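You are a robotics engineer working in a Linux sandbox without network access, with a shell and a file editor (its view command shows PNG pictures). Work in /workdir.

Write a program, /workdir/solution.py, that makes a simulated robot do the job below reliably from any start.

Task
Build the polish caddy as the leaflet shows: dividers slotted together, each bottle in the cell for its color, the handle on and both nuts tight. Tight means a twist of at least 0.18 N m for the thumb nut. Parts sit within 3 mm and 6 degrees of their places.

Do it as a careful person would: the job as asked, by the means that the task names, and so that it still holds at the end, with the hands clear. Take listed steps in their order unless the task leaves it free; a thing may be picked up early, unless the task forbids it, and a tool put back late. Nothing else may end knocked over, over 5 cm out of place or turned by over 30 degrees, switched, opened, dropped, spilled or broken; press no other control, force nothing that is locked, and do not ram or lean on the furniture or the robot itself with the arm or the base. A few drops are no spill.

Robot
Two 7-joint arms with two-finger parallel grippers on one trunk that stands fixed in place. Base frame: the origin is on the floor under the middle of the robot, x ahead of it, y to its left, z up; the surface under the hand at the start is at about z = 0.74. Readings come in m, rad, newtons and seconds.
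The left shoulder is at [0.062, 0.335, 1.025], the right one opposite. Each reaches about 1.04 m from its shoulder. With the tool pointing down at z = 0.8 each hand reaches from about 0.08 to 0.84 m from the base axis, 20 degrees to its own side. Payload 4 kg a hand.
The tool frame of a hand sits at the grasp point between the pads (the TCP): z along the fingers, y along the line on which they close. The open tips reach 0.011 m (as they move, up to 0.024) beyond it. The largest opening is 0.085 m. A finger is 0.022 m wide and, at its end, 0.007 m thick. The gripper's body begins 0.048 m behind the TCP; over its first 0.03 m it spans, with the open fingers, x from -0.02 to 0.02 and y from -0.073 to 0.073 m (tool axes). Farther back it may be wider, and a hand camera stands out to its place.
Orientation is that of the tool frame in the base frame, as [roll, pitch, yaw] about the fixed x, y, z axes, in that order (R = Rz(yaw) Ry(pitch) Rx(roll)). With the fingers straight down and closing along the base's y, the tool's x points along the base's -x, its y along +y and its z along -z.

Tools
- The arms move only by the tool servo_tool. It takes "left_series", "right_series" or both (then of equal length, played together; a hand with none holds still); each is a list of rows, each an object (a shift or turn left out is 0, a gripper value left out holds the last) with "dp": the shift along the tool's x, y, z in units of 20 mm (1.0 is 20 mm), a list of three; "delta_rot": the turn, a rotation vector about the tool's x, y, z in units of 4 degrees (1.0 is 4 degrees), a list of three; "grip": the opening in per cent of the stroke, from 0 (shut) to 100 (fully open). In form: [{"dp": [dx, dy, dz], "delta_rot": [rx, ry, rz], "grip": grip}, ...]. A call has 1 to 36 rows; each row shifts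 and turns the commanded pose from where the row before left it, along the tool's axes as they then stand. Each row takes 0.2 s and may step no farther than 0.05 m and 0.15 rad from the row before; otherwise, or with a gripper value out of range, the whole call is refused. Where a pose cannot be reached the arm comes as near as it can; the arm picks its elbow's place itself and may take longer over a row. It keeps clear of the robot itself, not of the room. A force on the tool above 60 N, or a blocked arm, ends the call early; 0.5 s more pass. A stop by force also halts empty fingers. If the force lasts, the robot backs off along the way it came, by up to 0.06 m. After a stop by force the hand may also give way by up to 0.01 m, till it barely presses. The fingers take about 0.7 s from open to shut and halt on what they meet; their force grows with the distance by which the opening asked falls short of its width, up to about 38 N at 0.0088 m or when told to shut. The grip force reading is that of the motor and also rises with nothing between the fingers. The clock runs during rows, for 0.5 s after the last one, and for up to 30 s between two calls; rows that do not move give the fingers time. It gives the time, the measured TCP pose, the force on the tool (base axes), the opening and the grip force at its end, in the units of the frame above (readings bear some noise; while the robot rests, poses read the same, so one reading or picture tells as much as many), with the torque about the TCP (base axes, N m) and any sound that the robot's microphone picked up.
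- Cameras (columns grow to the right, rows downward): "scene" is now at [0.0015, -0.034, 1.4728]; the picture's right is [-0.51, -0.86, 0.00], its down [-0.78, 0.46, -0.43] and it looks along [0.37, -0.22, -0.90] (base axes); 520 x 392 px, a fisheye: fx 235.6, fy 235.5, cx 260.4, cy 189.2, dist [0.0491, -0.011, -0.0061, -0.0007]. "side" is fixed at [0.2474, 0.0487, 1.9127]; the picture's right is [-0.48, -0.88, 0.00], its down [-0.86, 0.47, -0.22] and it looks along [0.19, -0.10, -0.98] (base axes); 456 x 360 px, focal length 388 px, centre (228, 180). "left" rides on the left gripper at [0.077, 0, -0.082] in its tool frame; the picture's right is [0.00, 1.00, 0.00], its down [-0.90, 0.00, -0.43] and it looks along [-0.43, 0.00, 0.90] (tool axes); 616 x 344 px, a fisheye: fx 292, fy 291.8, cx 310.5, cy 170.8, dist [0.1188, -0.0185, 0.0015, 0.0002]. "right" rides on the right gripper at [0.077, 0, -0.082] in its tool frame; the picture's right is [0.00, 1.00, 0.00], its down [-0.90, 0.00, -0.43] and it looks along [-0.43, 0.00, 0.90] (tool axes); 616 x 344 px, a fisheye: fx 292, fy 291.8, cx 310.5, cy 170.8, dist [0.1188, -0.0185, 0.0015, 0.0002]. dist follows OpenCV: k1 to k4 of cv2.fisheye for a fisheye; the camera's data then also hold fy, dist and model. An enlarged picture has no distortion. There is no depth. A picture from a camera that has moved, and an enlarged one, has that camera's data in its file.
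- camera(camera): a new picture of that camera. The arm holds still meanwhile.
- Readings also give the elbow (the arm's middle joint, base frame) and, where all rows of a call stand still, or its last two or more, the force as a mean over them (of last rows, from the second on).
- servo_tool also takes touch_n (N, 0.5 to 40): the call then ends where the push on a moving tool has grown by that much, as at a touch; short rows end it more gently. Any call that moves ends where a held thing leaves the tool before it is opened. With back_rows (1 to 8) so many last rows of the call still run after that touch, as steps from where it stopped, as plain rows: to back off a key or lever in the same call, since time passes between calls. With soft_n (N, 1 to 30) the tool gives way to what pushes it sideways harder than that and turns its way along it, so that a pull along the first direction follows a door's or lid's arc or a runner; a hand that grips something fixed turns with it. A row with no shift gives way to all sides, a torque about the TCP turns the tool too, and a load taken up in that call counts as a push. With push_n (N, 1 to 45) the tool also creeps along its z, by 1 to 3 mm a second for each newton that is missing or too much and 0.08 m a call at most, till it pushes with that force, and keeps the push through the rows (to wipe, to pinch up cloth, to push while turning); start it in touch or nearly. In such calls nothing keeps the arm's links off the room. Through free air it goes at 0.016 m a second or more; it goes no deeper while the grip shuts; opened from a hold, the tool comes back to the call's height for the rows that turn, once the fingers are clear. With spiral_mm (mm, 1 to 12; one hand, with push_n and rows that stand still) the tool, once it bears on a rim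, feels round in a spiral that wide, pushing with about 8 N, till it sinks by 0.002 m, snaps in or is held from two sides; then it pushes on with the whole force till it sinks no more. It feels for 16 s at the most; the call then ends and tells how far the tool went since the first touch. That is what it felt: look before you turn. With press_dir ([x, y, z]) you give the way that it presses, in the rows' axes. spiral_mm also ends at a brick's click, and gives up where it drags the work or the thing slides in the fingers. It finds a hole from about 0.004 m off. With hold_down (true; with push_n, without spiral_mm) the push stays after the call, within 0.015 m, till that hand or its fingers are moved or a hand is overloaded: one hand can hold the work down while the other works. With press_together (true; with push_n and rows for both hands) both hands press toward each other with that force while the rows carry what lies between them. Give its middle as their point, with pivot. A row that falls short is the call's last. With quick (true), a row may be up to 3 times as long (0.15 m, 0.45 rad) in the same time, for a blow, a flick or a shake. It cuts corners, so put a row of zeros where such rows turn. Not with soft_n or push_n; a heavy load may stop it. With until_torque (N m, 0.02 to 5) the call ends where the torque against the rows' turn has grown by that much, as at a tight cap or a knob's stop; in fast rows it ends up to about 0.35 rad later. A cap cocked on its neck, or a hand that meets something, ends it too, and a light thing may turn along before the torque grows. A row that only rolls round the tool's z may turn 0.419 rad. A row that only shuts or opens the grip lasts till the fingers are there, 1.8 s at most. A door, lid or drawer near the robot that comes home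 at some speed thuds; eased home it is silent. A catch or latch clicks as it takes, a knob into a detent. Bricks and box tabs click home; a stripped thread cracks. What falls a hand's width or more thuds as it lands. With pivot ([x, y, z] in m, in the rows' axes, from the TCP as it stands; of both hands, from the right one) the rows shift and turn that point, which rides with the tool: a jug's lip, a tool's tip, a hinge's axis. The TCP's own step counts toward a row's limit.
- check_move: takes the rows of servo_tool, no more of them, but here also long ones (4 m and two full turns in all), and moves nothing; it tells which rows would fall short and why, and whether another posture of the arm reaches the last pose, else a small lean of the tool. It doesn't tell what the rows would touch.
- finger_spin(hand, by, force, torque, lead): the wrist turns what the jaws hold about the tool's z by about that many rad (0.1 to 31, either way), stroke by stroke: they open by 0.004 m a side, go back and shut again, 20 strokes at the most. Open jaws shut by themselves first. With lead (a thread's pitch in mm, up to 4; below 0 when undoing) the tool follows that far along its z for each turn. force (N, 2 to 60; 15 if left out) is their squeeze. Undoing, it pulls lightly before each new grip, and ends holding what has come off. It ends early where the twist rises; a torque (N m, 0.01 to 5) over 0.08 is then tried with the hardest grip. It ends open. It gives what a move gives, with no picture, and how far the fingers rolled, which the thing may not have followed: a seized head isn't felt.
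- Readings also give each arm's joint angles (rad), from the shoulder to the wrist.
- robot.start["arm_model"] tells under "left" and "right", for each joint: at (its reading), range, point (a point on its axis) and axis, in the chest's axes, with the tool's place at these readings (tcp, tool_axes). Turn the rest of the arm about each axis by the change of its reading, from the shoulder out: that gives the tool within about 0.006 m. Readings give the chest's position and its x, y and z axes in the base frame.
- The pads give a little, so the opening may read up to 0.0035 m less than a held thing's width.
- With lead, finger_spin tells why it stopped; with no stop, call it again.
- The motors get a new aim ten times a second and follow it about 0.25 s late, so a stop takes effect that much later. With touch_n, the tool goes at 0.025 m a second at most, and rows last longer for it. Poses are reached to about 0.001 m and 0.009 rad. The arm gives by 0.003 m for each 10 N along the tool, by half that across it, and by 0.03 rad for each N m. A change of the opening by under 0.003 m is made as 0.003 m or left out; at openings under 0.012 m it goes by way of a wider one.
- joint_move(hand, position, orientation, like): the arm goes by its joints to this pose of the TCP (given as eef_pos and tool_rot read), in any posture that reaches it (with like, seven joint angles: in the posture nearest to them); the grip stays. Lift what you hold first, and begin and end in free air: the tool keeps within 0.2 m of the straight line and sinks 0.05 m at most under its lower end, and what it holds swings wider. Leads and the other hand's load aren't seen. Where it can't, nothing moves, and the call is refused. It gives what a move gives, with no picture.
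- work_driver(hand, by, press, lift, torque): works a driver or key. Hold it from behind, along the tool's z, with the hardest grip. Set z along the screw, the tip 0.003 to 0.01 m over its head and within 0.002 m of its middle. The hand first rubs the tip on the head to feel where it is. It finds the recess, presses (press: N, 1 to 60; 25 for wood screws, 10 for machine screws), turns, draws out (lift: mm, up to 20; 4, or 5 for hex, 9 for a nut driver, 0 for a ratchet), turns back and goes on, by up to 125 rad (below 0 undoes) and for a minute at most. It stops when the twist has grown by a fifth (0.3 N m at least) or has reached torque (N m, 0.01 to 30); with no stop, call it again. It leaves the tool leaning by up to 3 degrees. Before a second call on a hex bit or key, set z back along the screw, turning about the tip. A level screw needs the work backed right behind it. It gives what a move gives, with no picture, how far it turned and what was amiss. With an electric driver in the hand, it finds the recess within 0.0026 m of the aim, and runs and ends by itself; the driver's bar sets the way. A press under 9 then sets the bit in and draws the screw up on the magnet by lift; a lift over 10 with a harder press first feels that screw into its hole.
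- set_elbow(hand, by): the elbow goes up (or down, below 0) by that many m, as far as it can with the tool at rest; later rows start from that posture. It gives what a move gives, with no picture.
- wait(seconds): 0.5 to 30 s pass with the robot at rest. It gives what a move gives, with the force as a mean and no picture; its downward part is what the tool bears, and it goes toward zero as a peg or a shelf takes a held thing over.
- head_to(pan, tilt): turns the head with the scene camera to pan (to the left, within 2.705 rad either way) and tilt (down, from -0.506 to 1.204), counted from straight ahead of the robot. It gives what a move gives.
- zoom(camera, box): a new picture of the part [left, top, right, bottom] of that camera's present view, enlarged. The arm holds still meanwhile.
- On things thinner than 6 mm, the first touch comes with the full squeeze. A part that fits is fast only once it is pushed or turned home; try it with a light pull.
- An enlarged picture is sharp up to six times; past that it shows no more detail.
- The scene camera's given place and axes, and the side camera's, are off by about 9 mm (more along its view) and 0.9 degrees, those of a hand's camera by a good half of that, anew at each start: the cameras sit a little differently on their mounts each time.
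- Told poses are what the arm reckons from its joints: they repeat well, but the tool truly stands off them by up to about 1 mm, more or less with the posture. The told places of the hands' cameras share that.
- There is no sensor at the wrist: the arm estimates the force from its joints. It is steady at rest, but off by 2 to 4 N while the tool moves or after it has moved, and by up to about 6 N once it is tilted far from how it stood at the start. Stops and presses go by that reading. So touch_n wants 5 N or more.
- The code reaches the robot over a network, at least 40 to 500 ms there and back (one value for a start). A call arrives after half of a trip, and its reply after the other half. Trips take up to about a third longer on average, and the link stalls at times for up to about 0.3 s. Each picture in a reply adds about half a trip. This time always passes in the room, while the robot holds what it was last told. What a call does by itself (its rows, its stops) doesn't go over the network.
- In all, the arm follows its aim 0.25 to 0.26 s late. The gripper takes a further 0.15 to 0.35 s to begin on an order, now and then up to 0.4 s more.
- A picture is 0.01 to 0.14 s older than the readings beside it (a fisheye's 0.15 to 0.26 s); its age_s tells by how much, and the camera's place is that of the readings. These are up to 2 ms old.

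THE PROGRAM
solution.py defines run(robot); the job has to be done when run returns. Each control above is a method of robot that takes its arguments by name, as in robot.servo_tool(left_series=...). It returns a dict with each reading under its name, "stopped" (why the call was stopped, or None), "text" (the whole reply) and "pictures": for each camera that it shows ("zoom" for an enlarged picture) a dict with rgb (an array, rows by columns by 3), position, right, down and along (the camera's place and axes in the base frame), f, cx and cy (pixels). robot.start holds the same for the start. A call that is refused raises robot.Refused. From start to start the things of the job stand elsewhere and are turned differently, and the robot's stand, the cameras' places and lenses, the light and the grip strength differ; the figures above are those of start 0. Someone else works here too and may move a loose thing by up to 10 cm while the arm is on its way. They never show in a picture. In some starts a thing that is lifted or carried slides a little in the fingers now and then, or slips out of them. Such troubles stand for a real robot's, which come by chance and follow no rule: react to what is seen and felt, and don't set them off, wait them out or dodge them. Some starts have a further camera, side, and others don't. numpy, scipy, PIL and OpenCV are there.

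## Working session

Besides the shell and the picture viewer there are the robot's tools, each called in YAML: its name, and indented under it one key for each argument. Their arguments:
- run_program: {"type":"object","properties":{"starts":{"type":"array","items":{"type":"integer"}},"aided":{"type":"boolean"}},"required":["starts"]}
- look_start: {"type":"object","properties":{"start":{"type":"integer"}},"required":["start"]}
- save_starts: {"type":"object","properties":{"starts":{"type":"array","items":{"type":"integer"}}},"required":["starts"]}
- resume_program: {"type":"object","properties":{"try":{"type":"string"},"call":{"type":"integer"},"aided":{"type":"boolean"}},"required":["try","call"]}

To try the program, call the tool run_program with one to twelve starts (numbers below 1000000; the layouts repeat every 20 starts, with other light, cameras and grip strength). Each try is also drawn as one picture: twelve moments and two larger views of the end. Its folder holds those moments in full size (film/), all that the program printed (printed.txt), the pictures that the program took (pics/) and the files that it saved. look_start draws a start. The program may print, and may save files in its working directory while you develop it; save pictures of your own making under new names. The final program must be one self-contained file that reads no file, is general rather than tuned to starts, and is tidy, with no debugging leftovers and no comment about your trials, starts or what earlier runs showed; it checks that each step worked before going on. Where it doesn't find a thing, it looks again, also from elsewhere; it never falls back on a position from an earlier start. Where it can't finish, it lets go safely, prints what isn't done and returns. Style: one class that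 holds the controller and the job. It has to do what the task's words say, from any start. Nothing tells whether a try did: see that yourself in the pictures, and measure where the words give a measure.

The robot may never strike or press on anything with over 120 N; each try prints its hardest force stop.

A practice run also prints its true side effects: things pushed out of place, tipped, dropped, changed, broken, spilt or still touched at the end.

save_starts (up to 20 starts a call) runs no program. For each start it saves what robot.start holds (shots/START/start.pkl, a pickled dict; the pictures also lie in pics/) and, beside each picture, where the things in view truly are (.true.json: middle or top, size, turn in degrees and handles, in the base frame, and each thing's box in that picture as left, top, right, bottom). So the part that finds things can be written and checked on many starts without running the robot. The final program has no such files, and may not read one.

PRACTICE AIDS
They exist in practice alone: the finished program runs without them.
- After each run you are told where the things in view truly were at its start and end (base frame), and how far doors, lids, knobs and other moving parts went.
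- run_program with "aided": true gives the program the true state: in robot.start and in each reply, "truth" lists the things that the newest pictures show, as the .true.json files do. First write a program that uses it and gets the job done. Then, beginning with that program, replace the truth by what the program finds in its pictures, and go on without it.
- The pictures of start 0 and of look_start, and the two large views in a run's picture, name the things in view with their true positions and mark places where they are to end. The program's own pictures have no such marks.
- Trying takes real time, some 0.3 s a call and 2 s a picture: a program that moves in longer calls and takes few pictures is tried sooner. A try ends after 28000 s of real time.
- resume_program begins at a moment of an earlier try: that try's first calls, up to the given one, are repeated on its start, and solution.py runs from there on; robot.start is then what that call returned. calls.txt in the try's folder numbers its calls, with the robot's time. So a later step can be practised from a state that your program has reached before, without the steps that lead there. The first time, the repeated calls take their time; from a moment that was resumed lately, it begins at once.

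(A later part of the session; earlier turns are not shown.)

run_program:
  starts: [62,63,64,65,66,67,68,69,70,71]

```text
start 62: the program ran to its end; ended at 1933 s after 1174 calls; force stops 0; side effects: none; picture: runs/039_start62/film.png
truly, at the start (base frame, m): caddy base middle [0.359, -0.133, 0.759], turned -97.0 degrees; long divider middle [0.46, 0.17, 0.767], turned -90.0 degrees; short divider middle [0.41, 0.228, 0.767], turned -90.0 degrees; short divider middle [0.41, 0.112, 0.767], turned -90.0 degrees; short divider middle [0.36, 0.228, 0.767], turned -90.0 degrees; short divider middle [0.36, 0.112, 0.767], turned -90.0 degrees; gel polish bottle middle [0.377, -0.456, 0.778], turned 22.0 degrees; gel polish bottle middle [0.478, -0.248, 0.778], turned -65.0 degrees; gel polish bottle middle [0.451, -0.52, 0.778], turned 174.0 degrees; gel polish bottle middle [0.297, -0.647, 0.778], turned 43.0 degrees; gel polish bottle middle [0.473, -0.314, 0.778], turned -45.0 degrees; gel polish bottle middle [0.278, -0.497, 0.778], turned -143.0 degrees; gel polish bottle middle [0.532, -0.417, 0.778], turned 118.0 degrees; gel polish bottle middle [0.277, -0.372, 0.778], turned -129.0 degrees; gel polish bottle middle [0.376, -0.582, 0.778], turned 97.0 degrees; gel polish bottle middle [0.464, -0.407, 0.778], turned -44.0 degrees
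truly, at the end (base frame, m): caddy base middle [0.359, -0.133, 0.759], turned -97.0 degrees; long divider middle [0.36, -0.133, 0.773], turned -97.0 degrees; short divider middle [0.362, -0.113, 0.773], turned -7.0 degrees; short divider middle [0.367, -0.073, 0.773], turned -7.0 degrees; short divider middle [0.352, -0.193, 0.773], turned 173.0 degrees; short divider middle [0.357, -0.153, 0.773], turned 173.0 degrees; gel polish bottle middle [0.35, -0.052, 0.792], turned 63.0 degrees; gel polish bottle middle [0.345, -0.09, 0.792], turned -43.0 degrees; gel polish bottle middle [0.339, -0.131, 0.792], turned -117.0 degrees; gel polish bottle middle [0.335, -0.17, 0.792], turned 141.0 degrees; gel polish bottle middle [0.331, -0.209, 0.792], turned -11.0 degrees; gel polish bottle middle [0.388, -0.056, 0.792], turned -71.0 degrees; gel polish bottle middle [0.385, -0.095, 0.792], turned 177.0 degrees; gel polish bottle middle [0.38, -0.135, 0.792], turned 164.0 degrees; gel polish bottle middle [0.374, -0.176, 0.792], turned -174.0 degrees; gel polish bottle middle [0.37, -0.216, 0.792], turned 23.0 degrees

start 63: the program ran to its end; ended at 1531 s after 995 calls; force stops 0; side effects: none; picture: runs/039_start63/film.png
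truly, at the start (base frame, m): caddy base middle [0.539, -0.127, 0.759], turned -89.0 degrees; long divider middle [0.499, 0.21, 0.767], turned -73.0 degrees; short divider middle [0.434, 0.251, 0.767], turned -73.0 degrees; short divider middle [0.468, 0.14, 0.767], turned -73.0 degrees; short divider middle [0.386, 0.237, 0.767], turned -73.0 degrees; short divider middle [0.42, 0.126, 0.767], turned -73.0 degrees; gel polish bottle middle [0.529, -0.495, 0.778], turned -150.0 degrees; gel polish bottle middle [0.366, -0.568, 0.778], turned 171.0 degrees; gel polish bottle middle [0.429, -0.548, 0.778], turned -21.0 degrees; gel polish bottle middle [0.71, -0.261, 0.778], turned 116.0 degrees; gel polish bottle middle [0.413, -0.378, 0.778], turned -107.0 degrees; gel polish bottle middle [0.38, -0.315, 0.778], turned 146.0 degrees; gel polish bottle middle [0.582, -0.356, 0.778], turned 3.0 degrees; gel polish bottle middle [0.767, -0.294, 0.778], turned 95.0 degrees; gel polish bottle middle [0.616, -0.514, 0.778], turned 53.0 degrees; gel polish bottle middle [0.38, 0.004, 0.778], turned 117.0 degrees
truly, at the end (base frame, m): caddy base middle [0.539, -0.127, 0.759], turned -89.0 degrees; long divider middle [0.539, -0.127, 0.773], turned -89.0 degrees; short divider middle [0.539, -0.107, 0.773], turned 2.0 degrees; short divider middle [0.538, -0.067, 0.773], turned -178.0 degrees; short divider middle [0.541, -0.187, 0.773], turned -179.0 degrees; short divider middle [0.54, -0.147, 0.773], turned -179.0 degrees; gel polish bottle middle [0.518, -0.048, 0.792], turned -108.0 degrees; gel polish bottle middle [0.518, -0.088, 0.792], turned -101.0 degrees; gel polish bottle middle [0.518, -0.128, 0.792], turned 61.0 degrees; gel polish bottle middle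 [0.52, -0.168, 0.792], turned 150.0 degrees; gel polish bottle middle [0.52, -0.209, 0.792], turned 36.0 degrees; gel polish bottle middle [0.556, -0.047, 0.792], turned 175.0 degrees; gel polish bottle middle [0.558, -0.086, 0.792], turned -49.0 degrees; gel polish bottle middle [0.558, -0.126, 0.792], turned 130.0 degrees; gel polish bottle middle [0.56, -0.166, 0.792], turned 114.0 degrees; gel polish bottle middle [0.56, -0.206, 0.792], turned 127.0 degrees

start 64: the program ran to its end; ended at 2911 s after 1225 calls; force stops 0; side effects: none; picture: runs/039_start64/film.png
truly, at the start (base frame, m): caddy base middle [0.584, -0.019, 0.759], turned 94.0 degrees; long divider middle [0.604, 0.298, 0.767], turned -81.0 degrees; short divider middle [0.546, 0.348, 0.767], turned -81.0 degrees; short divider middle [0.563, 0.233, 0.767], turned -81.0 degrees; short divider middle [0.496, 0.34, 0.767], turned -81.0 degrees; short divider middle [0.514, 0.226, 0.767], turned -81.0 degrees; gel polish bottle middle [0.577, -0.535, 0.778], turned -70.0 degrees; gel polish bottle middle [0.695, -0.226, 0.778], turned 66.0 degrees; gel polish bottle middle [0.485, -0.412, 0.778], turned 79.0 degrees; gel polish bottle middle [0.462, -0.028, 0.778], turned -126.0 degrees; gel polish bottle middle [0.417, -0.366, 0.778], turned -117.0 degrees; gel polish bottle middle [0.636, -0.396, 0.778], turned -39.0 degrees; gel polish bottle middle [0.456, -0.088, 0.778], turned 69.0 degrees; gel polish bottle middle [0.492, -0.328, 0.778], turned -33.0 degrees; gel polish bottle middle [0.488, -0.259, 0.778], turned 172.0 degrees; gel polish bottle middle [0.389, -0.011, 0.778], turned 110.0 degrees
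truly, at the end (base frame, m): caddy base middle [0.584, -0.019, 0.759], turned 94.0 degrees; long divider middle [0.584, -0.019, 0.773], turned -86.0 degrees; short divider middle [0.585, -0.039, 0.773], turned 4.0 degrees; short divider middle [0.588, -0.079, 0.773], turned 4.0 degrees; short divider middle [0.488, 0.367, 0.767], turned -82.0 degrees; short divider middle [0.582, 0.001, 0.773], turned 4.0 degrees; gel polish bottle middle [0.609, -0.098, 0.792], turned -33.0 degrees; gel polish bottle middle [0.607, -0.059, 0.792], turned 20.0 degrees; gel polish bottle middle [0.603, -0.018, 0.792], turned 143.0 degrees; gel polish bottle middle [0.602, 0.023, 0.792], turned -121.0 degrees; gel polish bottle middle [0.597, 0.064, 0.792], turned -147.0 degrees; gel polish bottle middle [0.571, -0.101, 0.792], turned -17.0 degrees; gel polish bottle middle [0.567, -0.061, 0.792], turned 106.0 degrees; gel polish bottle middle [0.564, -0.022, 0.792], turned 30.0 degrees; gel polish bottle middle [0.561, 0.02, 0.792], turned -129.0 degrees; gel polish bottle middle [0.557, 0.06, 0.792], turned 96.0 degrees

start 65: the program ran to its end; ended at 2278 s after 1172 calls; force stops 0; side effects: pc nut0 on the floor; picture: runs/039_start65/film.png
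truly, at the start (base frame, m): caddy base middle [0.414, 0.01, 0.759], turned -91.0 degrees; long divider middle [0.51, 0.35, 0.767], turned -93.0 degrees; short divider middle [0.463, 0.41, 0.767], turned -93.0 degrees; short divider middle [0.458, 0.294, 0.767], turned -93.0 degrees; short divider middle [0.413, 0.413, 0.767], turned -93.0 degrees; short divider middle [0.408, 0.297, 0.767], turned -93.0 degrees; gel polish bottle middle [0.455, -0.384, 0.778], turned -53.0 degrees; gel polish bottle middle [0.338, -0.353, 0.778], turned -1.0 degrees; gel polish bottle middle [0.433, -0.228, 0.778], turned 178.0 degrees; gel polish bottle middle [0.267, -0.166, 0.778], turned -89.0 degrees; gel polish bottle middle [0.266, -0.426, 0.778], turned -61.0 degrees; gel polish bottle middle [0.409, -0.454, 0.778], turned -114.0 degrees; gel polish bottle middle [0.302, -0.49, 0.778], turned 125.0 degrees; gel polish bottle middle [0.356, -0.249, 0.778], turned -94.0 degrees; gel polish bottle middle [0.316, -0.095, 0.778], turned 107.0 degrees; gel polish bottle middle [0.578, -0.239, 0.778], turned -174.0 degrees
truly, at the end (base frame, m): caddy base middle [0.414, 0.01, 0.759], turned -91.0 degrees; long divider middle [0.414, 0.011, 0.773], turned 89.0 degrees; short divider middle [0.414, 0.03, 0.773], turned 179.0 degrees; short divider middle [0.415, 0.07, 0.773], turned 0.0 degrees; short divider middle [0.413, -0.05, 0.773], turned -1.0 degrees; short divider middle [0.414, -0.01, 0.773], turned -1.0 degrees; gel polish bottle middle [0.397, 0.092, 0.792], turned -12.0 degrees; gel polish bottle middle [0.395, 0.051, 0.792], turned 44.0 degrees; gel polish bottle middle [0.394, 0.01, 0.792], turned -152.0 degrees; gel polish bottle middle [0.393, -0.029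, 0.792], turned -92.0 degrees; gel polish bottle middle [0.393, -0.069, 0.792], turned 106.0 degrees; gel polish bottle middle [0.436, 0.09, 0.792], turned -56.0 degrees; gel polish bottle middle [0.434, 0.05, 0.792], turned -136.0 degrees; gel polish bottle middle [0.434, 0.009, 0.792], turned -47.0 degrees; gel polish bottle middle [0.432, -0.032, 0.792], turned 122.0 degrees; gel polish bottle middle [0.433, -0.07, 0.792], turned -128.0 degrees

start 66: the program ran to its end; ended at 2078 s after 1169 calls; force stops 0; side effects: none; picture: runs/039_start66/film.png
truly, at the start (base frame, m): caddy base middle [0.624, -0.059, 0.759], turned 88.0 degrees; long divider middle [0.704, 0.343, 0.767], turned -88.0 degrees; short divider middle [0.652, 0.399, 0.767], turned -88.0 degrees; short divider middle [0.657, 0.283, 0.767], turned -88.0 degrees; short divider middle [0.602, 0.397, 0.767], turned -88.0 degrees; short divider middle [0.607, 0.281, 0.767], turned -88.0 degrees; gel polish bottle middle [0.66, -0.323, 0.778], turned -35.0 degrees; gel polish bottle middle [0.758, -0.276, 0.778], turned -166.0 degrees; gel polish bottle middle [0.583, -0.43, 0.778], turned 152.0 degrees; gel polish bottle middle [0.532, -0.26, 0.778], turned -178.0 degrees; gel polish bottle middle [0.511, -0.005, 0.778], turned 111.0 degrees; gel polish bottle middle [0.76, -0.432, 0.778], turned -70.0 degrees; gel polish bottle middle [0.863, -0.099, 0.778], turned -149.0 degrees; gel polish bottle middle [0.468, -0.108, 0.778], turned -14.0 degrees; gel polish bottle middle [0.515, -0.476, 0.778], turned 84.0 degrees; gel polish bottle middle [0.449, -0.463, 0.778], turned -137.0 degrees
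truly, at the end (base frame, m): caddy base middle [0.625, -0.059, 0.759], turned 88.0 degrees; long divider middle [0.625, -0.059, 0.773], turned -92.0 degrees; short divider middle [0.624, -0.079, 0.773], turned 178.0 degrees; short divider middle [0.622, -0.119, 0.773], turned -2.0 degrees; short divider middle [0.627, 0.0, 0.773], turned 178.0 degrees; short divider middle [0.625, -0.039, 0.773], turned 178.0 degrees; gel polish bottle middle [0.642, -0.14, 0.792], turned 130.0 degrees; gel polish bottle middle [0.643, -0.099, 0.792], turned -132.0 degrees; gel polish bottle middle [0.644, -0.059, 0.792], turned 116.0 degrees; gel polish bottle middle [0.646, -0.02, 0.792], turned -137.0 degrees; gel polish bottle middle [0.648, 0.022, 0.792], turned -81.0 degrees; gel polish bottle middle [0.601, -0.139, 0.792], turned -46.0 degrees; gel polish bottle middle [0.604, -0.098, 0.792], turned 102.0 degrees; gel polish bottle middle [0.605, -0.058, 0.792], turned 18.0 degrees; gel polish bottle middle [0.606, -0.019, 0.792], turned 167.0 degrees; gel polish bottle middle [0.601, 0.029, 0.795], turned -64.0 degrees

start 67: the program ran to its end; ended at 1744 s after 1129 calls; force stops 0; side effects: none; picture: runs/039_start67/film.png
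truly, at the start (base frame, m): caddy base middle [0.471, 0.055, 0.759], turned 83.0 degrees; long divider middle [0.501, 0.371, 0.767], turned -92.0 degrees; short divider middle [0.453, 0.431, 0.767], turned -92.0 degrees; short divider middle [0.449, 0.315, 0.767], turned -92.0 degrees; short divider middle [0.403, 0.432, 0.767], turned -92.0 degrees; short divider middle [0.399, 0.316, 0.767], turned -92.0 degrees; gel polish bottle middle [0.414, -0.307, 0.778], turned 134.0 degrees; gel polish bottle middle [0.48, -0.335, 0.778], turned 166.0 degrees; gel polish bottle middle [0.488, -0.227, 0.778], turned -107.0 degrees; gel polish bottle middle [0.313, -0.411, 0.778], turned -64.0 degrees; gel polish bottle middle [0.387, -0.388, 0.778], turned -164.0 degrees; gel polish bottle middle [0.346, -0.188, 0.778], turned 95.0 degrees; gel polish bottle middle [0.561, -0.474, 0.778], turned -146.0 degrees; gel polish bottle middle [0.634, -0.208, 0.778], turned 21.0 degrees; gel polish bottle middle [0.406, -0.473, 0.778], turned 148.0 degrees; gel polish bottle middle [0.352, -0.247, 0.778], turned 81.0 degrees
truly, at the end (base frame, m): caddy base middle [0.471, 0.055, 0.759], turned 83.0 degrees; long divider middle [0.471, 0.056, 0.773], turned 83.0 degrees; short divider middle [0.468, 0.036, 0.773], turned 172.0 degrees; short divider middle [0.463, -0.004, 0.773], turned -7.0 degrees; short divider middle [0.478, 0.115, 0.773], turned 173.0 degrees; short divider middle [0.473, 0.076, 0.773], turned -7.0 degrees; gel polish bottle middle [0.48, -0.027, 0.792], turned 145.0 degrees; gel polish bottle middle [0.487, 0.012, 0.792], turned -72.0 degrees; gel polish bottle middle [0.491, 0.053, 0.792], turned 8.0 degrees; gel polish bottle middle [0.495,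 0.092, 0.792], turned 79.0 degrees; gel polish bottle middle [0.5, 0.132, 0.792], turned -124.0 degrees; gel polish bottle middle [0.441, -0.021, 0.792], turned 82.0 degrees; gel polish bottle middle [0.446, 0.019, 0.792], turned -82.0 degrees; gel polish bottle middle [0.451, 0.057, 0.792], turned 61.0 degrees; gel polish bottle middle [0.455, 0.098, 0.792], turned -136.0 degrees; gel polish bottle middle [0.461, 0.136, 0.792], turned 114.0 degrees

start 68: the program ran to its end; ended at 3210 s after 1265 calls; force stops 0; side effects: none; picture: runs/039_start68/film.png
truly, at the start (base frame, m): caddy base middle [0.58, -0.028, 0.759], turned -94.0 degrees; long divider middle [0.587, 0.384, 0.767], turned -54.0 degrees; short divider middle [0.513, 0.401, 0.767], turned -54.0 degrees; short divider middle [0.582, 0.308, 0.767], turned -54.0 degrees; short divider middle [0.472, 0.371, 0.767], turned -54.0 degrees; short divider middle [0.541, 0.278, 0.767], turned -54.0 degrees; gel polish bottle middle [0.482, -0.228, 0.778], turned 36.0 degrees; gel polish bottle middle [0.483, -0.067, 0.778], turned -117.0 degrees; gel polish bottle middle [0.496, -0.385, 0.778], turned 144.0 degrees; gel polish bottle middle [0.521, -0.488, 0.778], turned -87.0 degrees; gel polish bottle middle [0.658, -0.266, 0.778], turned 100.0 degrees; gel polish bottle middle [0.371, -0.188, 0.778], turned -120.0 degrees; gel polish bottle middle [0.714, -0.249, 0.778], turned 68.0 degrees; gel polish bottle middle [0.564, -0.308, 0.778], turned 23.0 degrees; gel polish bottle middle [0.444, -0.481, 0.778], turned -113.0 degrees; gel polish bottle middle [0.738, -0.432, 0.778], turned 70.0 degrees
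truly, at the end (base frame, m): caddy base middle [0.58, -0.028, 0.759], turned -94.0 degrees; long divider middle [0.58, -0.028, 0.773], turned -94.0 degrees; short divider middle [0.581, -0.008, 0.773], turned -3.0 degrees; short divider middle [0.584, 0.031, 0.773], turned -4.0 degrees; short divider middle [0.576, -0.088, 0.773], turned -4.0 degrees; short divider middle [0.579, -0.048, 0.773], turned -4.0 degrees; gel polish bottle middle [0.565, 0.052, 0.792], turned 43.0 degrees; gel polish bottle middle [0.562, 0.013, 0.792], turned -38.0 degrees; gel polish bottle middle [0.561, -0.026, 0.792], turned -173.0 degrees; gel polish bottle middle [0.557, -0.067, 0.792], turned -29.0 degrees; gel polish bottle middle [0.555, -0.107, 0.792], turned 128.0 degrees; gel polish bottle middle [0.604, 0.051, 0.792], turned -90.0 degrees; gel polish bottle middle [0.603, 0.011, 0.792], turned 123.0 degrees; gel polish bottle middle [0.6, -0.03, 0.792], turned 72.0 degrees; gel polish bottle middle [0.597, -0.07, 0.792], turned -36.0 degrees; gel polish bottle middle [0.594, -0.11, 0.792], turned 129.0 degrees

start 69: the program ran to its end; ended at 1757 s after 1097 calls; force stops 0; side effects: none; picture: runs/039_start69/film.png
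truly, at the start (base frame, m): caddy base middle [0.471, -0.166, 0.759], turned -88.0 degrees; long divider middle [0.424, 0.189, 0.767], turned -97.0 degrees; short divider middle [0.382, 0.253, 0.767], turned -97.0 degrees; short divider middle [0.367, 0.138, 0.767], turned -97.0 degrees; short divider middle [0.332, 0.259, 0.767], turned -97.0 degrees; short divider middle [0.318, 0.144, 0.767], turned -97.0 degrees; gel polish bottle middle [0.33, -0.527, 0.778], turned -98.0 degrees; gel polish bottle middle [0.485, -0.61, 0.778], turned -130.0 degrees; gel polish bottle middle [0.734, -0.207, 0.778], turned 111.0 degrees; gel polish bottle middle [0.523, -0.405, 0.778], turned 18.0 degrees; gel polish bottle middle [0.445, -0.494, 0.778], turned 2.0 degrees; gel polish bottle middle [0.315, -0.3, 0.778], turned -14.0 degrees; gel polish bottle middle [0.375, -0.268, 0.778], turned -44.0 degrees; gel polish bottle middle [0.395, -0.389, 0.778], turned 131.0 degrees; gel polish bottle middle [0.305, -0.638, 0.778], turned 67.0 degrees; gel polish bottle middle [0.581, -0.523, 0.778], turned 90.0 degrees
truly, at the end (base frame, m): caddy base middle [0.471, -0.166, 0.759], turned -88.0 degrees; long divider middle [0.471, -0.166, 0.773], turned -88.0 degrees; short divider middle [0.471, -0.146, 0.773], turned 2.0 degrees; short divider middle [0.469, -0.107, 0.773], turned -178.0 degrees; short divider middle [0.472, -0.226, 0.773], turned -178.0 degrees; short divider middle [0.472, -0.186, 0.773], turned -178.0 degrees; gel polish bottle middle [0.449, -0.087, 0.792], turned -31.0 degrees; gel polish bottle middle [0.449, -0.125, 0.792], turned -56.0 degrees; gel polish bottle middle [0.451, -0.166, 0.792], turned 141.0 degrees; gel polish bottle middle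 [0.453, -0.207, 0.792], turned 81.0 degrees; gel polish bottle middle [0.454, -0.247, 0.792], turned 75.0 degrees; gel polish bottle middle [0.488, -0.086, 0.792], turned 14.0 degrees; gel polish bottle middle [0.489, -0.126, 0.792], turned 10.0 degrees; gel polish bottle middle [0.491, -0.166, 0.792], turned -153.0 degrees; gel polish bottle middle [0.491, -0.207, 0.792], turned 180.0 degrees; gel polish bottle middle [0.494, -0.245, 0.792], turned 175.0 degrees

start 70: the program ran to its end; ended at 2764 s after 1719 calls; force stops 0; side effects: pc nut0 on the floor; picture: runs/039_start70/film.png
truly, at the start (base frame, m): caddy base middle [0.527, -0.141, 0.759], turned -93.0 degrees; long divider middle [0.567, 0.234, 0.767], turned -67.0 degrees; short divider middle [0.498, 0.268, 0.767], turned -67.0 degrees; short divider middle [0.543, 0.161, 0.767], turned -67.0 degrees; short divider middle [0.452, 0.249, 0.767], turned -67.0 degrees; short divider middle [0.497, 0.142, 0.767], turned -67.0 degrees; gel polish bottle middle [0.619, -0.43, 0.778], turned -90.0 degrees; gel polish bottle middle [0.625, -0.491, 0.778], turned -113.0 degrees; gel polish bottle middle [0.576, -0.673, 0.778], turned 145.0 degrees; gel polish bottle middle [0.377, -0.5, 0.778], turned 26.0 degrees; gel polish bottle middle [0.657, -0.368, 0.778], turned 83.0 degrees; gel polish bottle middle [0.524, -0.509, 0.778], turned 81.0 degrees; gel polish bottle middle [0.73, -0.228, 0.778], turned 43.0 degrees; gel polish bottle middle [0.4, -0.329, 0.778], turned -38.0 degrees; gel polish bottle middle [0.444, -0.477, 0.778], turned -82.0 degrees; gel polish bottle middle [0.412, -0.148, 0.778], turned 46.0 degrees
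truly, at the end (base frame, m): caddy base middle [0.527, -0.141, 0.759], turned -93.0 degrees; long divider middle [0.528, -0.141, 0.773], turned -93.0 degrees; short divider middle [0.529, -0.121, 0.773], turned -3.0 degrees; short divider middle [0.531, -0.082, 0.773], turned 177.0 degrees; short divider middle [0.524, -0.201, 0.773], turned 177.0 degrees; short divider middle [0.526, -0.161, 0.773], turned 177.0 degrees; gel polish bottle middle [0.511, -0.061, 0.792], turned -49.0 degrees; gel polish bottle middle [0.509, -0.1, 0.792], turned -140.0 degrees; gel polish bottle middle [0.508, -0.139, 0.792], turned -140.0 degrees; gel polish bottle middle [0.504, -0.181, 0.792], turned 3.0 degrees; gel polish bottle middle [0.502, -0.221, 0.792], turned 115.0 degrees; gel polish bottle middle [0.552, -0.063, 0.792], turned 124.0 degrees; gel polish bottle middle [0.551, -0.103, 0.792], turned 84.0 degrees; gel polish bottle middle [0.547, -0.142, 0.792], turned 13.0 degrees; gel polish bottle middle [0.544, -0.183, 0.792], turned -14.0 degrees; gel polish bottle middle [0.544, -0.221, 0.792], turned 73.0 degrees

start 71: the program ran to its end; ended at 1964 s after 1058 calls; force stops 0; side effects: pc nut1 on the floor; picture: runs/039_start71/film.png
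truly, at the start (base frame, m): caddy base middle [0.55, 0.059, 0.759], turned -96.0 degrees; long divider middle [0.631, 0.421, 0.767], turned -83.0 degrees; short divider middle [0.574, 0.473, 0.767], turned -83.0 degrees; short divider middle [0.588, 0.357, 0.767], turned -83.0 degrees; short divider middle [0.525, 0.467, 0.767], turned -83.0 degrees; short divider middle [0.538, 0.352, 0.767], turned -83.0 degrees; gel polish bottle middle [0.413, -0.026, 0.778], turned -151.0 degrees; gel polish bottle middle [0.803, -0.168, 0.778], turned 96.0 degrees; gel polish bottle middle [0.487, -0.263, 0.778], turned -30.0 degrees; gel polish bottle middle [0.725, -0.18, 0.778], turned 137.0 degrees; gel polish bottle middle [0.511, -0.354, 0.778], turned -13.0 degrees; gel polish bottle middle [0.399, -0.09, 0.778], turned 79.0 degrees; gel polish bottle middle [0.685, -0.324, 0.778], turned -123.0 degrees; gel polish bottle middle [0.413, -0.249, 0.778], turned 121.0 degrees; gel polish bottle middle [0.539, -0.152, 0.778], turned -176.0 degrees; gel polish bottle middle [0.566, -0.244, 0.778], turned -115.0 degrees
truly, at the end (base frame, m): caddy base middle [0.55, 0.059, 0.759], turned -96.0 degrees; long divider middle [0.55, 0.06, 0.773], turned 84.0 degrees; short divider middle [0.552, 0.08, 0.773], turned 174.0 degrees; short divider middle [0.556, 0.119, 0.773], turned -6.0 degrees; short divider middle [0.544, 0.0, 0.773], turned 174.0 degrees; short divider middle [0.548, 0.04, 0.773], turned -6.0 degrees; gel polish bottle middle [0.538, 0.141, 0.792], turned -130.0 degrees; gel polish bottle middle [0.535, 0.102, 0.792], turned 127.0 degrees; gel polish bottle middle [0.529, 0.061, 0.792], turned 1.0 degrees; gel polish bottle middle [0.526, 0.021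, 0.792], turned 158.0 degrees; gel polish bottle middle [0.52, -0.018, 0.792], turned 148.0 degrees; gel polish bottle middle [0.578, 0.137, 0.792], turned 103.0 degrees; gel polish bottle middle [0.574, 0.097, 0.792], turned -77.0 degrees; gel polish bottle middle [0.569, 0.058, 0.792], turned 154.0 degrees; gel polish bottle middle [0.565, 0.017, 0.792], turned -138.0 degrees; gel polish bottle middle [0.562, -0.024, 0.792], turned -69.0 degrees
```

```bash
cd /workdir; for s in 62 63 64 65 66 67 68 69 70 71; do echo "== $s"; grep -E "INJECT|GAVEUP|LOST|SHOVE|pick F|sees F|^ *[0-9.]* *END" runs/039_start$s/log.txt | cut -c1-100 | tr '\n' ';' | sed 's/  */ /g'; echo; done
```

```text
== 62
INJECT short divider 1 here 0.00 (411.9,111.3,63.5,89.7); #122 LOST short divider 1 (412.8,111.6,183.0,89.7); #133 SHOVE; #152 SHOVE; #171 SHOVE; #190 SHOVE; #209 SHOVE; #241 LOST short divider 1 (452.8,41.1,149.7,-130.4);INJECT yellow bottle path 0.61 (376.5,-282.8,112.8,-21.0); #824 LOST yellow bottle (354.3,-205.8,160.3,-21.0);INJECT handle here 0.00 (550.1,-165.8,92.1,89.9); #982 LOST handle (549.4,-165.6,211.9,89.9);INJECT nut 1 here 0.00 (562.5,155.0,70.3,-66.3); #1089 LOST nut 1 (562.2,155.3,190.4,-66.3);END 1932.9 1174 3035.797918319702;
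== 63
INJECT short divider 1 path 0.42 (497.4,55.8,88.5,-41.6); #152 LOST short divider 1 (524.2,-19.9,137.4,-41.1);INJECT teal bottle path 0.41 (457.1,-301.6,113.1,-4.4); #805 LOST teal bottle (500.1,-233.8,160.7,-4.4);INJECT handle path 0.65 (578.6,-136.9,112.2,90.5); #879 LOST handle (501.6,-119.5,160.4,90.8);INJECT nut 1 path 0.75 (507.1,-273.8,148.0,2.0); #948 LOST nut 1 (585.5,-286.7,195.8,2.0);END 1529.8 995 1858.9382576942444;
== 64
 #164 LOST short divider 2 (544.8,348.1,37.4,-81.8); #164 pick False 0.0;INJECT short divider 4 here 0.00 (496.6,341.9,97.0,-81.2); #337 LOST short divider 4 (497.1,341.6,217.2,-81.2); #367 pick False 0.0109; #433 pick False 0.0099;GAVEUP short divider 4 the short divider 4 is not to be found;INJECT orange bottle path 0.26 (674.4,-190.4,113.5,4.5); #814 LOST orange bottle (637.3,-120.0,162.0,4.5);INJECT handle here 0.00 (696.7,-4.2,51.1,94.0); #1013 LOST handle (696.9,-4.1,171.4,94.0); #1036 LOST handle (703.6,-14.3,25.1,95.1); #1036 pick False 0.0;INJECT nut 1 path 0.35 (479.7,86.6,152.0,-58.3); #1143 LOST nut 1 (553.1,118.4,199.4,-58.2);END 2909.4 1225 4595.667681217194;
== 65
 #222 LOST short divider 3 (408.1,295.8,88.1,-92.3);INJECT short divider 4 path 0.25 (410.1,298.1,87.9,65.7); #315 LOST short divider 4 (410.3,217.8,136.1,65.7);INJECT green bottle path 0.79 (371.8,-53.3,112.8,-64.1); #777 LOST green bottle (425.9,5.1,160.9,-64.1);INJECT handle here 0.00 (541.2,-3.1,37.3,-81.7); #893 LOST handle (542.4,-3.5,157.3,-81.7); #932 pick False 0.0261; #959 pick False 0.0261;INJECT nut 1 path 0.69 (466.3,-37.6,164.5,-101.1); #1082 LOST nut 1 (428.5,-108.1,212.1,-101.1);GAVEUP nut 1 the nut 1 is not to be found;END 2214.3 1172 3666.275118112564;
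== 66
INJECT short divider 3 path 0.59 (617.5,88.0,88.7,-36.9); #218 LOST short divider 3 (622.0,9.1,136.4,-36.9);INJECT red bottle path 0.66 (643.3,-195.4,112.3,-2.5); #596 LOST red bottle (636.1,-115.9,160.8,-2.5); #794 LOST teal bottle (511.8,-4.1,111.7,-40.1);INJECT handle path 0.85 (641.6,-47.6,112.8,88.7); #869 LOST handle (569.7,-82.4,161.6,88.8); #907 pick False 0.0256; #924 pick False 0.0252;INJECT nut 1 here 0.00 (545.4,281.6,88.5,25.3); #1008 LOST nut 1 (545.0,282.2,208.2,25.4);END 2076.4 1169 3022.477032184601;
== 67
INJECT short divider 2 path 0.46 (458.8,253.6,88.3,44.6); #193 LOST short divider 2 (462.7,173.3,135.7,44.6);INJECT green bottle path 0.58 (423.8,-125.5,112.8,-18.8); #771 LOST green bottle (451.3,-50.6,160.5,-18.7);INJECT handle path 0.43 (543.4,111.9,110.9,-92.8); #916 LOST handle (482.0,60.7,159.4,-92.7);INJECT nut 1 here 0.00 (305.8,414.6,83.2,15.3); #1018 LOST nut 1 (305.6,413.9,202.8,15.3);END 1743.3 1129 2608.6080055236816;
== 68
INJECT long divider path 0.34 (587.1,243.8,88.6,-67.6); #67 LOST long divider (586.6,163.4,136.9,-67.6);INJECT orange bottle here 0.00 (479.4,-59.8,78.4,-49.3); #637 LOST orange bottle (479.2,-58.9,197.3,-49.4);INJECT handle path 0.41 (656.3,-11.0,112.5,89.1); #869 LOST handle (577.9,-25.6,160.1,89.1);INJECT nut 1 path 0.84 (553.8,-143.0,163.4,101.1); #986 LOST nut 1 (596.9,-210.8,210.3,101.2); #1037 SHOVE; #1093 SHOVE; #1152 SHOVE; #1210 SHOVE;END 3207.9 1265 4595.0471749305725;
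== 69
INJECT short divider 2 path 0.75 (448.9,-45.2,88.0,22.1); #173 LOST short divider 2 (465.5,-123.0,136.7,22.0);INJECT yellow bottle here 0.00 (738.8,-202.2,73.1,13.2); #693 LOST yellow bottle (738.7,-202.2,192.6,13.2);INJECT handle here 0.00 (590.2,-156.0,64.4,90.7); #882 LOST handle (590.5,-155.1,184.7,90.7);INJECT nut 1 here 0.00 (376.5,11.8,83.2,17.0); #982 LOST nut 1 (376.6,12.1,203.1,17.0);END 1756.2 1097 2578.283995628357;
== 70
INJECT long divider here 0.00 (567.4,231.4,90.0,-67.0); #67 LOST long divider (567.1,231.3,209.5,-67.0); #886 pick False 0.0099; #924 SHOVE;INJECT teal bottle path 0.89 (517.6,-228.8,113.6,-8.6); #1426 LOST teal bottle (459.9,-173.5,161.6,-8.6);INJECT handle path 0.78 (556.2,-143.6,111.9,87.4); #1499 LOST handle (477.2,-137.3,159.9,87.4); #1529 LOST handle (466.6,-10.7,201.6,-123.2);INJECT nut 1 path 0.86 (504.4,-254.0,163.3,24.6); #1638 LOST nut 1 (538.0,-325.9,211.0,24.7);GAVEUP nut 1 the nut 1 is not to be found;END 2720.3 1719 4250.58752655983;
== 71
INJECT short divider 1 path 0.60 (572.0,215.4,88.1,-37.1); #122 LOST short divider 1 (561.7,136.7,135.6,-37.1);INJECT teal bottle path 0.21 (521.6,-284.3,113.6,4.1); #819 LOST teal bottle (524.3,-203.8,160.9,4.1);INJECT handle path 0.47 (612.4,57.9,111.9,-90.6); #894 LOST handle (532.8,57.6,159.7,-90.6);INJECT nut 1 path 0.51 (485.7,66.9,163.2,-12.3); #971 LOST nut 1 (508.1,-9.0,210.8,-12.2);GAVEUP nut 1 the nut 1 is not to be found;END 1916.2 1058 3042.7059717178345;
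```

```bash
cd /workdir && echo "== 66"; sed -n '/LOST teal/,/INJECT nut/p' runs/039_start66/log.txt | grep -vE "lower|rest " | cut -c1-190 | head -60; echo "== 64"; sed -n '/INJECT short/,/GAVEUP/p' runs/039_start64/log.txt | grep -vE "lower|rest " | cut -c1-150 | head -50
```

```text
== 66
  #794 LOST teal bottle (511.8,-4.1,111.7,-40.1)
     #794 t1238 left z188.7 hd-40 w0.0 F[-0.5, 0.2, -1.4] T[-0.16, 0.11, -0.09] stopped in row 3 (left hand): the held thing left the tool; the commanded pose is now the measured one 
  TRAVEL left False [-74.95 116.56 -19.7    0.31  -0.13  -6.96] [ 14.  48. -49.  70.  36.  77. -20.]
  [105] #805 inspect (509.6,27.0,17.7,-10.0) -> (509.7,25.4,17.2,3.8) tilt 90 match 0.78 merit 1.20
  [106] #808 inspect (511.2,-4.7,-0.0,20.2) -> (510.0,25.2,16.8,4.7) tilt 90 match 0.76 merit 1.19
  rummage teal bottle True (509.7,25.4,16.5,92.8) tilt 90 on None 156s
PLAN #808 t1248 teal bottle at (509.7,25.4,16.5,92.8) left g8/9 w17 lean 40 effort 27.7 
  [108] #813 confirm teal bottle True 0.73/194 moved [ 0.    0.91 -0.  ]
  [109] #816 confirm teal bottle True 0.68/186 moved [ 0.   -0.12 -0.  ]
  #819 pick True 0.0166
  [110] #826 gauge ok base 0.85/714 [ 1.06  0.77  0.02 -0.  ] body 0.79/154 [ 1.12  0.62 -1.2   0.22  1.09  0.  ] rel [ 1.72 -0.16 80.01  0.08 -1.27  0.  ]
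  [111] #833 gauge ok base 0.84/662 [-0.1   0.12 -0.    0.01] body 0.72/132 [0.   0.01 0.   0.31 0.01 0.02] rel [-0.05  1.03 47.82  0.42 -0.2   0.12]
     #837 t1351 left z85.7 hd-92 w16.6 F[-2.5, -1.5, 3.0] T[0.21, -0.39, 0.2] stopped in row 9 (left hand): the force on the tool changed by as much as was asked; the commanded pose now lies
     #838 t1353 left z85.7 hd-92 w16.6 F[-2.5, -1.5, 3.1] T[0.2, -0.37, 0.17] stopped in row 2 (left hand): the force on the tool changed by as much as was asked; the commanded pose now lies
  #838 insert True height 0.8
  [112] #844 gauge ok base 0.83/703 [-0.02 -0.24 -0.02  0.13] body 0.72/195 [ 1.34 -0.17  0.49  0.24  0.29 -0.21] rel [ 1.31 -0.12  0.52  0.24  0.29 -0.34]
  sits True
DONE teal bottle
   joint_move left
PLAN #853 t1370 handle at (747.6,1.0,8.0,92.7) right g3/9 w18 lean 20 effort 5.1 
  [114] #857 confirm handle's stand True 0.85/506 moved [-0.39 -0.52 -0.06]
  [115] #860 confirm handle's stand True 0.94/514 moved [0.27 0.19 0.05]
  #863 pick True 0.0176
INJECT handle path 0.85 (641.6,-47.6,112.8,88.7)
  #869 LOST handle (569.7,-82.4,161.6,88.8)
  [116] #880 inspect (615.7,-59.1,25.4,87.7) -> (617.0,-59.2,25.7,-92.1) tilt 94 match 0.81 merit 1.20
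  [117] #883 inspect (583.8,-34.4,66.8,73.4) -> (617.4,-59.1,25.4,87.9) tilt 94 match 0.83 merit 1.23
  [118] #886 inspect (623.5,-62.6,18.3,89.0) -> (617.0,-59.2,25.7,-92.2) tilt 94 match 0.83 merit 1.23
  [119] #889 inspect (747.6,1.0,8.0,92.7) -> (617.1,-59.1,25.5,-92.2) tilt 94 match 0.82 merit 1.20
  rummage handle True (617.0,-59.2,25.7,-92.2) tilt 94 on None 511s
PLAN #889 t1415 handle at (617.0,-59.2,25.7,-92.2) right gimpro7/9 w18 lean 20 effort 45.1 handover (417.9,-91.8,206.3,-17.2) tilt 56 30s
  [121] #893 confirm handle True 0.86/426 moved [ 0.14 -0.03 -0.  ]
  [122] #896 confirm handle True 0.78/467 moved [ 0.19  0.01 -0.01]
  #899 pick True 0.0176
  [123] #907 sees True 0.84/711 [ 30.91  50.77   4.01  11.53  -3.88 -48.89]
  #907 pick False 0.0256
PLAN #917 t1599 handle at (287.3,-470.0,327.4,-101.9) right g9/9 w18 lean 30 effort 32.5 handover (378.0,-34.7,186.7,-96.6) tilt 49 1s
  [125] #924 sees True 0.91/768 [  2.32  16.64  -1.69   2.35  -1.57 -11.15]
  #924 pick False 0.0252
PLAN #933 t1629 handle at (285.8,-483.8,314.6,-102.4) right g9/9 w18 lean 30 effort 30.3 handover (457.8,-83.3,188.3,-74.1) tilt 54 1s
  [127] #941 sees True 0.94/746 [ 0.25 -0.14 -0.11  0.11  0.02 -0.13]
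  [128] #946 sees True 0.93/772 [-0.21  0.34  0.4   0.05  0.04  0.05]
  #953 pick True 0.0176
PLAN #960 t1673 handle at (415.6,393.0,305.6,100.6) left g7/9 w18 lean 32 effort 2.5 
  [130] #966 gauge ok base 0.86/663 [ 0.78 -0.19 -0.02 -0.12] body 0.89/767 [-1.06  0.53  2.31  0.93  0.14  0.26] rel [ 0.56  1.16 54.98  1.06 -0.05  0.12]
  [131] #973 gauge ok base 0.88/707 [-0.39  0.52 -0.03  0.02] body 0.84/743 [-1.34 -0.12  2.64  1.22  0.44  0.4 ] rel [-0.44  3.01 22.93  1.31 -0.42  0.11]
     #977 t1699 left z148.1 hd-92 w17.6 F[-0.2, -1.4, 1.9] T[0.21, 0.03, -0.11] stopped in row 5 (left hand): the force on the tool changed by as much as was asked; the commanded pose now li
  #978 insert True height 0.6
  [132] #984 gauge ok base 0.88/737 [ 0.59 -0.17 -0.01 -0.08] body 0.82/854 [ 0.16 -0.63  0.44 -0.18 -0.13 -0.15] rel [-0.42 -0.46  0.44 -0.19 -0.1  -0.07]
  sits True
DONE handle
PLAN #992 t1716 nut 1 at (541.9,281.1,-0.0,15.6) left g0/1 w26 lean 15 effort 6.0 
  [134] #997 confirm nut 1 True 0.51/148 moved [ 0.25 -0.19 -0.16]
  [135] #1000 confirm nut 1 True 0.48/144 moved [-0.2  -0.21 -0.46]
  #1003 pick True 0.0263
INJECT nut 1 here 0.00 (545.4,281.6,88.5,25.3)
== 64
INJECT short divider 4 here 0.00 (496.6,341.9,97.0,-81.2)
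  #337 LOST short divider 4 (497.1,341.6,217.2,-81.2)
  [42] #348 inspect (499.3,325.8,22.7,-75.9) -> (536.4,243.7,48.3,-81.8) tilt 142 match 0.83 merit 0.83
  [43] #351 inspect (511.8,385.1,18.4,-51.3) -> (566.8,272.9,5.0,-81.8) tilt 39 match 0.94 merit 0.75
  [44] #354 inspect (492.5,273.0,39.8,-2.2) -> (530.4,323.2,41.3,-81.5) tilt 162 match 0.81 merit 0.57
  [45] #357 inspect (496.5,341.4,8.0,-81.7) -> (499.0,322.8,8.2,-81.8) tilt 11 match 0.76 merit 0.78
  rummage short divider 4 True (496.5,341.4,8.0,-81.7) tilt 0 on rack 164s
PLAN #357 t602 short divider 4 at (496.5,341.4,8.0,-81.7) left g4/18 w3 lean 0 effort 4.8 
  [47] #361 confirm rack True 0.77/296 moved [ 1.   -1.32  0.19]
  [48] #364 confirm rack True 0.79/261 moved [ 0.07  0.08 -0.03]
     #365 t717 left z69.6 hd-81 w10.9 F[-0.4, 1.0, 1.9] T[-0.23, -0.04, 0.04] stopped in row 7 (left hand): the force on the tool changed by as much a
     #366 t718 left z69.6 hd-81 w10.9 F[0.0, 0.1, 1.9] T[0.04, 0.0, 0.02] stopped in row 2 (left hand): the force on the tool changed by as much as wa
  #367 DOUBT
  #367 pick False 0.0109
  [49] #378 inspect (498.9,323.7,23.0,-77.4) -> (558.1,265.2,15.9,-82.2) tilt 37 match 0.80 merit 0.75
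  [50] #381 inspect (487.4,355.6,28.4,-49.7) -> (538.6,298.8,35.5,-81.9) tilt 143 match 0.87 merit 0.64
  [51] #384 inspect (528.9,280.2,12.0,-96.7) -> (564.3,289.7,5.4,-81.8) tilt 39 match 0.90 merit 0.74
  [52] #387 inspect (496.5,341.4,8.0,-81.7) -> (541.7,323.4,5.9,-81.5) tilt 18 match 0.82 merit 0.63
  rummage short divider 4 False (495.3,340.0,8.0,-81.5) tilt 0 on None 231s
  [53] #395 inspect (567.2,-711.3,16.7,86.2) -> (545.7,-668.0,16.2,-77.5) tilt 101 match 0.23 merit 0.10
  [54] #398 inspect (518.0,-738.6,2.4,-134.8) -> (549.4,-675.9,10.3,-79.9) tilt 100 match 0.24 merit 0.00
  [55] #401 inspect (470.5,-830.3,5.4,-150.7) -> (519.4,-735.0,14.3,-94.6) tilt 56 match 0.01 merit -0.07
  [56] #404 inspect (496.5,341.4,8.0,-81.7) -> (535.9,287.7,41.5,-81.9) tilt 165 match 0.81 merit 0.58
  rummage short divider 4 False (495.3,340.0,8.0,-81.5) tilt 0 on None 268s
  [57] #412 inspect (710.2,-150.6,106.2,98.5) -> (696.3,-44.7,136.6,-66.7) tilt 54 match 0.58 merit 0.51
  [58] #415 inspect (703.1,-107.5,76.5,-76.9) -> (650.1,-88.0,37.4,-73.4) tilt 139 match 0.74 merit 0.67
  [59] #418 inspect (614.0,-94.8,65.6,-63.6) -> (652.4,-61.5,32.7,-77.2) tilt 141 match 0.76 merit 0.66
  [60] #421 inspect (496.5,341.4,8.0,-81.7) -> (561.9,235.8,17.5,-81.7) tilt 39 match 0.87 merit 0.88
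  rummage short divider 4 True (561.9,235.8,17.5,-81.7) tilt 39 on rack 287s
PLAN #421 t946 short divider 4 at (561.9,235.8,17.5,-81.7) left g4/18 w3 lean 39 effort 8.1 
  [62] #426 confirm rack True 0.79/115 moved [ 1.79 -2.13 -0.03]
  [63] #429 confirm rack True 0.77/127 moved [-0.12  0.13  0.06]
  #431 DOUBT
  #433 pick False 0.0099
  [64] #445 inspect (514.6,377.6,19.4,128.1) -> (546.4,295.2,4.3,-81.8) tilt 18 match 0.87 merit 0.61
  [65] #448 inspect (499.0,320.8,23.9,-80.1) -> (539.1,259.4,41.9,-81.8) tilt 163 match 0.84 merit 0.65
  [66] #451 inspect (486.0,430.4,38.9,-108.4) -> (490.1,370.4,15.8,-84.5) tilt 17 match 0.71 merit 0.68
  [67] #454 inspect (496.5,341.4,8.0,-81.7) -> (560.0,322.2,3.9,-81.9) tilt 39 match 0.89 merit 0.67
  rummage short divider 4 False (560.2,233.9,17.5,-81.7) tilt 39 on None 373s
  [68] #462 inspect (564.3,-707.8,16.8,89.7) -> (507.4,-672.5,11.0,-77.5) tilt 79 match 0.22 merit 0.09
  [69] #465 inspect (540.6,-763.1,10.0,46.5) -> (555.3,-659.6,20.2,-76.1) tilt 101 match 0.11 merit -0.03
  [70] #468 inspect (496.5,341.4,8.0,-81.7) -> (485.0,366.7,45.8,-81.8) tilt 169 match 0.92 merit 0.83
  rummage short divider 4 False (560.2,233.9,17.5,-81.7) tilt 39 on None 201s
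  [71] #476 inspect (592.9,-102.8,68.7,76.2) -> (555.0,-44.5,25.7,-83.0) tilt 43 match 0.74 merit 0.62
  [72] #479 inspect (614.1,-88.8,60.4,-76.9) -> (652.0,-81.8,34.3,-76.4) tilt 141 match 0.76 merit 0.69
  [73] #482 inspect (671.8,-154.9,99.7,-80.9) -> (699.4,-56.6,134.2,-68.1) tilt 53 match 0.55 merit 0.51
  [74] #485 inspect (496.5,341.4,8.0,-81.7) -> (541.1,259.4,46.0,-82.0) tilt 151 match 0.72 merit 0.62
  rummage short divider 4 False (560.2,233.9,17.5,-81.7) tilt 39 on None 257s
  [75] #493 inspect (576.8,-137.7,47.8,-7.1) -> (561.1,-58.7,12.9,-84.6) tilt 32 match 0.78 merit 0.69
  [76] #496 inspect (566.0,-154.4,40.5,-106.1) -> (584.5,-80.0,52.2,-93.3) tilt 88 match 0.40 merit 0.43
```

```bash
cd /workdir && echo "== 70"; sed -n '/INJECT long/,/DONE long/p' runs/039_start70/log.txt | grep -vE "lower|rest " | cut -c1-170 | awk 'NR<26 || /PLAN|rummage|DONE|pick/' | head -70; ls runs/039_start66/film | tail -5
```

```text
== 70
INJECT long divider here 0.00 (567.4,231.4,90.0,-67.0)
  #67 LOST long divider (567.1,231.3,209.5,-67.0)
  [4] #78 inspect (593.3,233.0,32.4,-62.6) -> (563.7,220.4,10.6,-67.3) tilt 20 match 0.81 merit 1.33
  rummage long divider True (563.7,220.4,10.6,-67.3) tilt 20 on rack 59s
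PLAN #78 t130 long divider at (563.7,220.4,10.6,-67.3) left g4/9 w3 lean 20 effort 5.3 
  [6] #82 confirm rack True 0.69/158 moved [1.1  1.52 0.26]
  [7] #85 confirm rack True 0.64/168 moved [-0.3  -0.69  0.2 ]
  #88 pick True 0.0033
  [8] #95 gauge ok base 0.89/1014 [ 0.04 -0.53 -0.07  0.07] body 0.91/268 [0.99 0.58 0.7  0.1  0.72 0.51] rel [ 1.52 -0.13 63.07 -0.1  -0.75 -0.65]
  [9] #102 gauge ok base 0.87/1069 [ 0.05  0.1  -0.06  0.01] body 0.90/299 [ 0.05 -0.    0.05 -0.05  0.19  0.06] rel [-0.32  0.6  33.2  -0.05 -0.01 -0.25]
  [10] #112 gauge ok base 0.87/1086 [-0.4  -0.06 -0.04  0.03] body 0.88/288 [-0.06 -0.    0.27 -0.06 -0.08  0.01] rel [ 0.4   0.22 19.67 -0.1   0.06 -0.23]
  #113 insert True height -0.7
  [11] #119 gauge ok base 0.87/1236 [ 0.28  0.03 -0.08  0.03] body 0.62/391 [-0.22 -0.13 -0.3  -0.14  0.21  0.28] rel [-0.51 -0.16 -0.22 -0.13  0.16  0.25]
  sits True
DONE long divider
07_954s.png
08_1176s.png
09_1383s.png
10_1725s.png
11_2078s.png
```

```bash
cd /workdir && grep -vE "lower|rest |gauge|confirm rack T" runs/039_start70/log.txt | sed -n '/DONE long/,$p' | grep -E "PLAN|rummage|DONE|pick|insert|sits|SHOVE|DOUBT" | cut -c1-150 | head -70; ls runs/039_start64 | grep -E "^0(4[5-9]|70)"; ls runs/039_start66 | grep over | tail -6
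```

```text
DONE long divider
PLAN #128 t226 short divider 1 at (551.4,102.7,8.0,-71.0) left g4/18 w3 lean 0 effort 4.7 
  #138 pick True 0.0029
  #152 insert False height 32.9
  #178 insert False height 23.1
  #204 insert False height 24.2
  #230 insert False height 24.4
  #256 insert False height 24.6
  #282 insert False height 24.2
  #304 insert False height 23.2
PLAN #312 t388 short divider 1 at (401.0,474.2,351.3,99.6) left g4/18 w3 lean 35 effort 3.3 
  #334 insert False height 20.8
  #361 insert False height 20.8
  #387 insert False height 24.0
  #410 insert False height 20.8
  #437 insert False height 20.8
  #458 insert False height 23.0
  #484 insert False height 23.6
PLAN #492 t538 short divider 1 at (397.5,473.9,350.4,100.3) left g4/18 w3 lean 36 effort 203.9 stop (397.9,34.9,35.4,-79.7) tilt 36 1s
  rummage short divider 1 True (398.4,35.0,0.0,-78.6) tilt 0 on None 69s
PLAN #510 t567 short divider 1 at (398.4,35.0,0.0,-78.6) right g4/18 w3 lean 0 effort 4.6 
  #521 pick True 0.0029
  #545 insert True height 0.2
  sits True
DONE short divider 1
PLAN #560 t657 short divider 2 at (513.8,211.7,8.0,-71.1) left g4/18 w3 lean 0 effort 4.8 
  #570 pick True 0.0029
  #592 insert False height 23.3
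  #618 insert True height 1.1
  sits True
DONE short divider 2
PLAN #633 t734 short divider 3 at (503.9,85.8,8.0,-71.0) right g4/18 w3 lean 0 effort 4.7 
  #644 pick True 0.0029
  #672 insert False height 22.6
  #692 insert False height 23.3
  #718 insert False height 23.0
  #746 insert False height 4.4
  #768 insert False height 4.3
  #796 insert False height 4.6
  #822 insert False height 22.0
PLAN #830 t908 short divider 3 at (402.0,-521.3,315.2,-101.3) right g4/18 w3 lean 20 effort 3.2 
  #859 insert True height 3.8
  sits True
DONE short divider 3
PLAN #874 t952 short divider 4 at (465.5,195.7,8.0,-71.0) right g4/18 w3 lean 0 effort 4.9 
  #884 DOUBT
  #886 pick False 0.0099
  rummage short divider 4 False (464.9,194.8,8.0,-71.1) tilt 0 on None 276s
  rummage short divider 4 True (475.3,199.5,12.3,-69.7) tilt 71 on rack 242s
PLAN #924 t1088 short divider 4 at (475.3,199.5,12.3,-69.7) NONE
  #924 SHOVE
  #931 DOUBT
  rummage short divider 4 True (452.5,256.8,7.6,114.1) tilt 73 on None 131s
PLAN #943 t1188 short divider 4 at (452.5,256.8,7.6,114.1) left gimpro12/18 w38 lean 0 effort 47.6 handover (435.0,7.5,260.7,31.4) tilt 38 16s
  #955 pick True 0.0367
  #975 pick True 0.0029
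PLAN #982 t1287 short divider 4 at (406.7,-495.8,320.6,-101.9) right g5/18 w3 lean 30 effort 5.5 
  #1007 insert True height -0.1
  sits True
DONE short divider 4
PLAN #1022 t1329 pink bottle at (522.9,-508.4,-0.0,26.4) right g3/9 w17 lean 0 effort 2.7 
  #1032 pick True 0.0165
  #1050 insert True height 0.5
  sits True
DONE pink bottle
PLAN #1065 t1383 purple bottle at (729.0,-227.5,-0.0,16.6) right g4/9 w17 lean 10 effort 3.2 
  #1075 pick True 0.0165
  #1094 insert True height 0.2
  sits True
DONE purple bottle
045_inspect_short_divider_4.jpg
046_over.jpg
047.pkl
047_confirm_rack.jpg
048.pkl
048_confirm_rack.jpg
049_inspect_short_divider_4.jpg
070_inspect_short_divider_4.jpg
126_over.jpg
129_over.jpg
133_over.jpg
137_over.jpg
142_over.jpg
146_over.jpg
```

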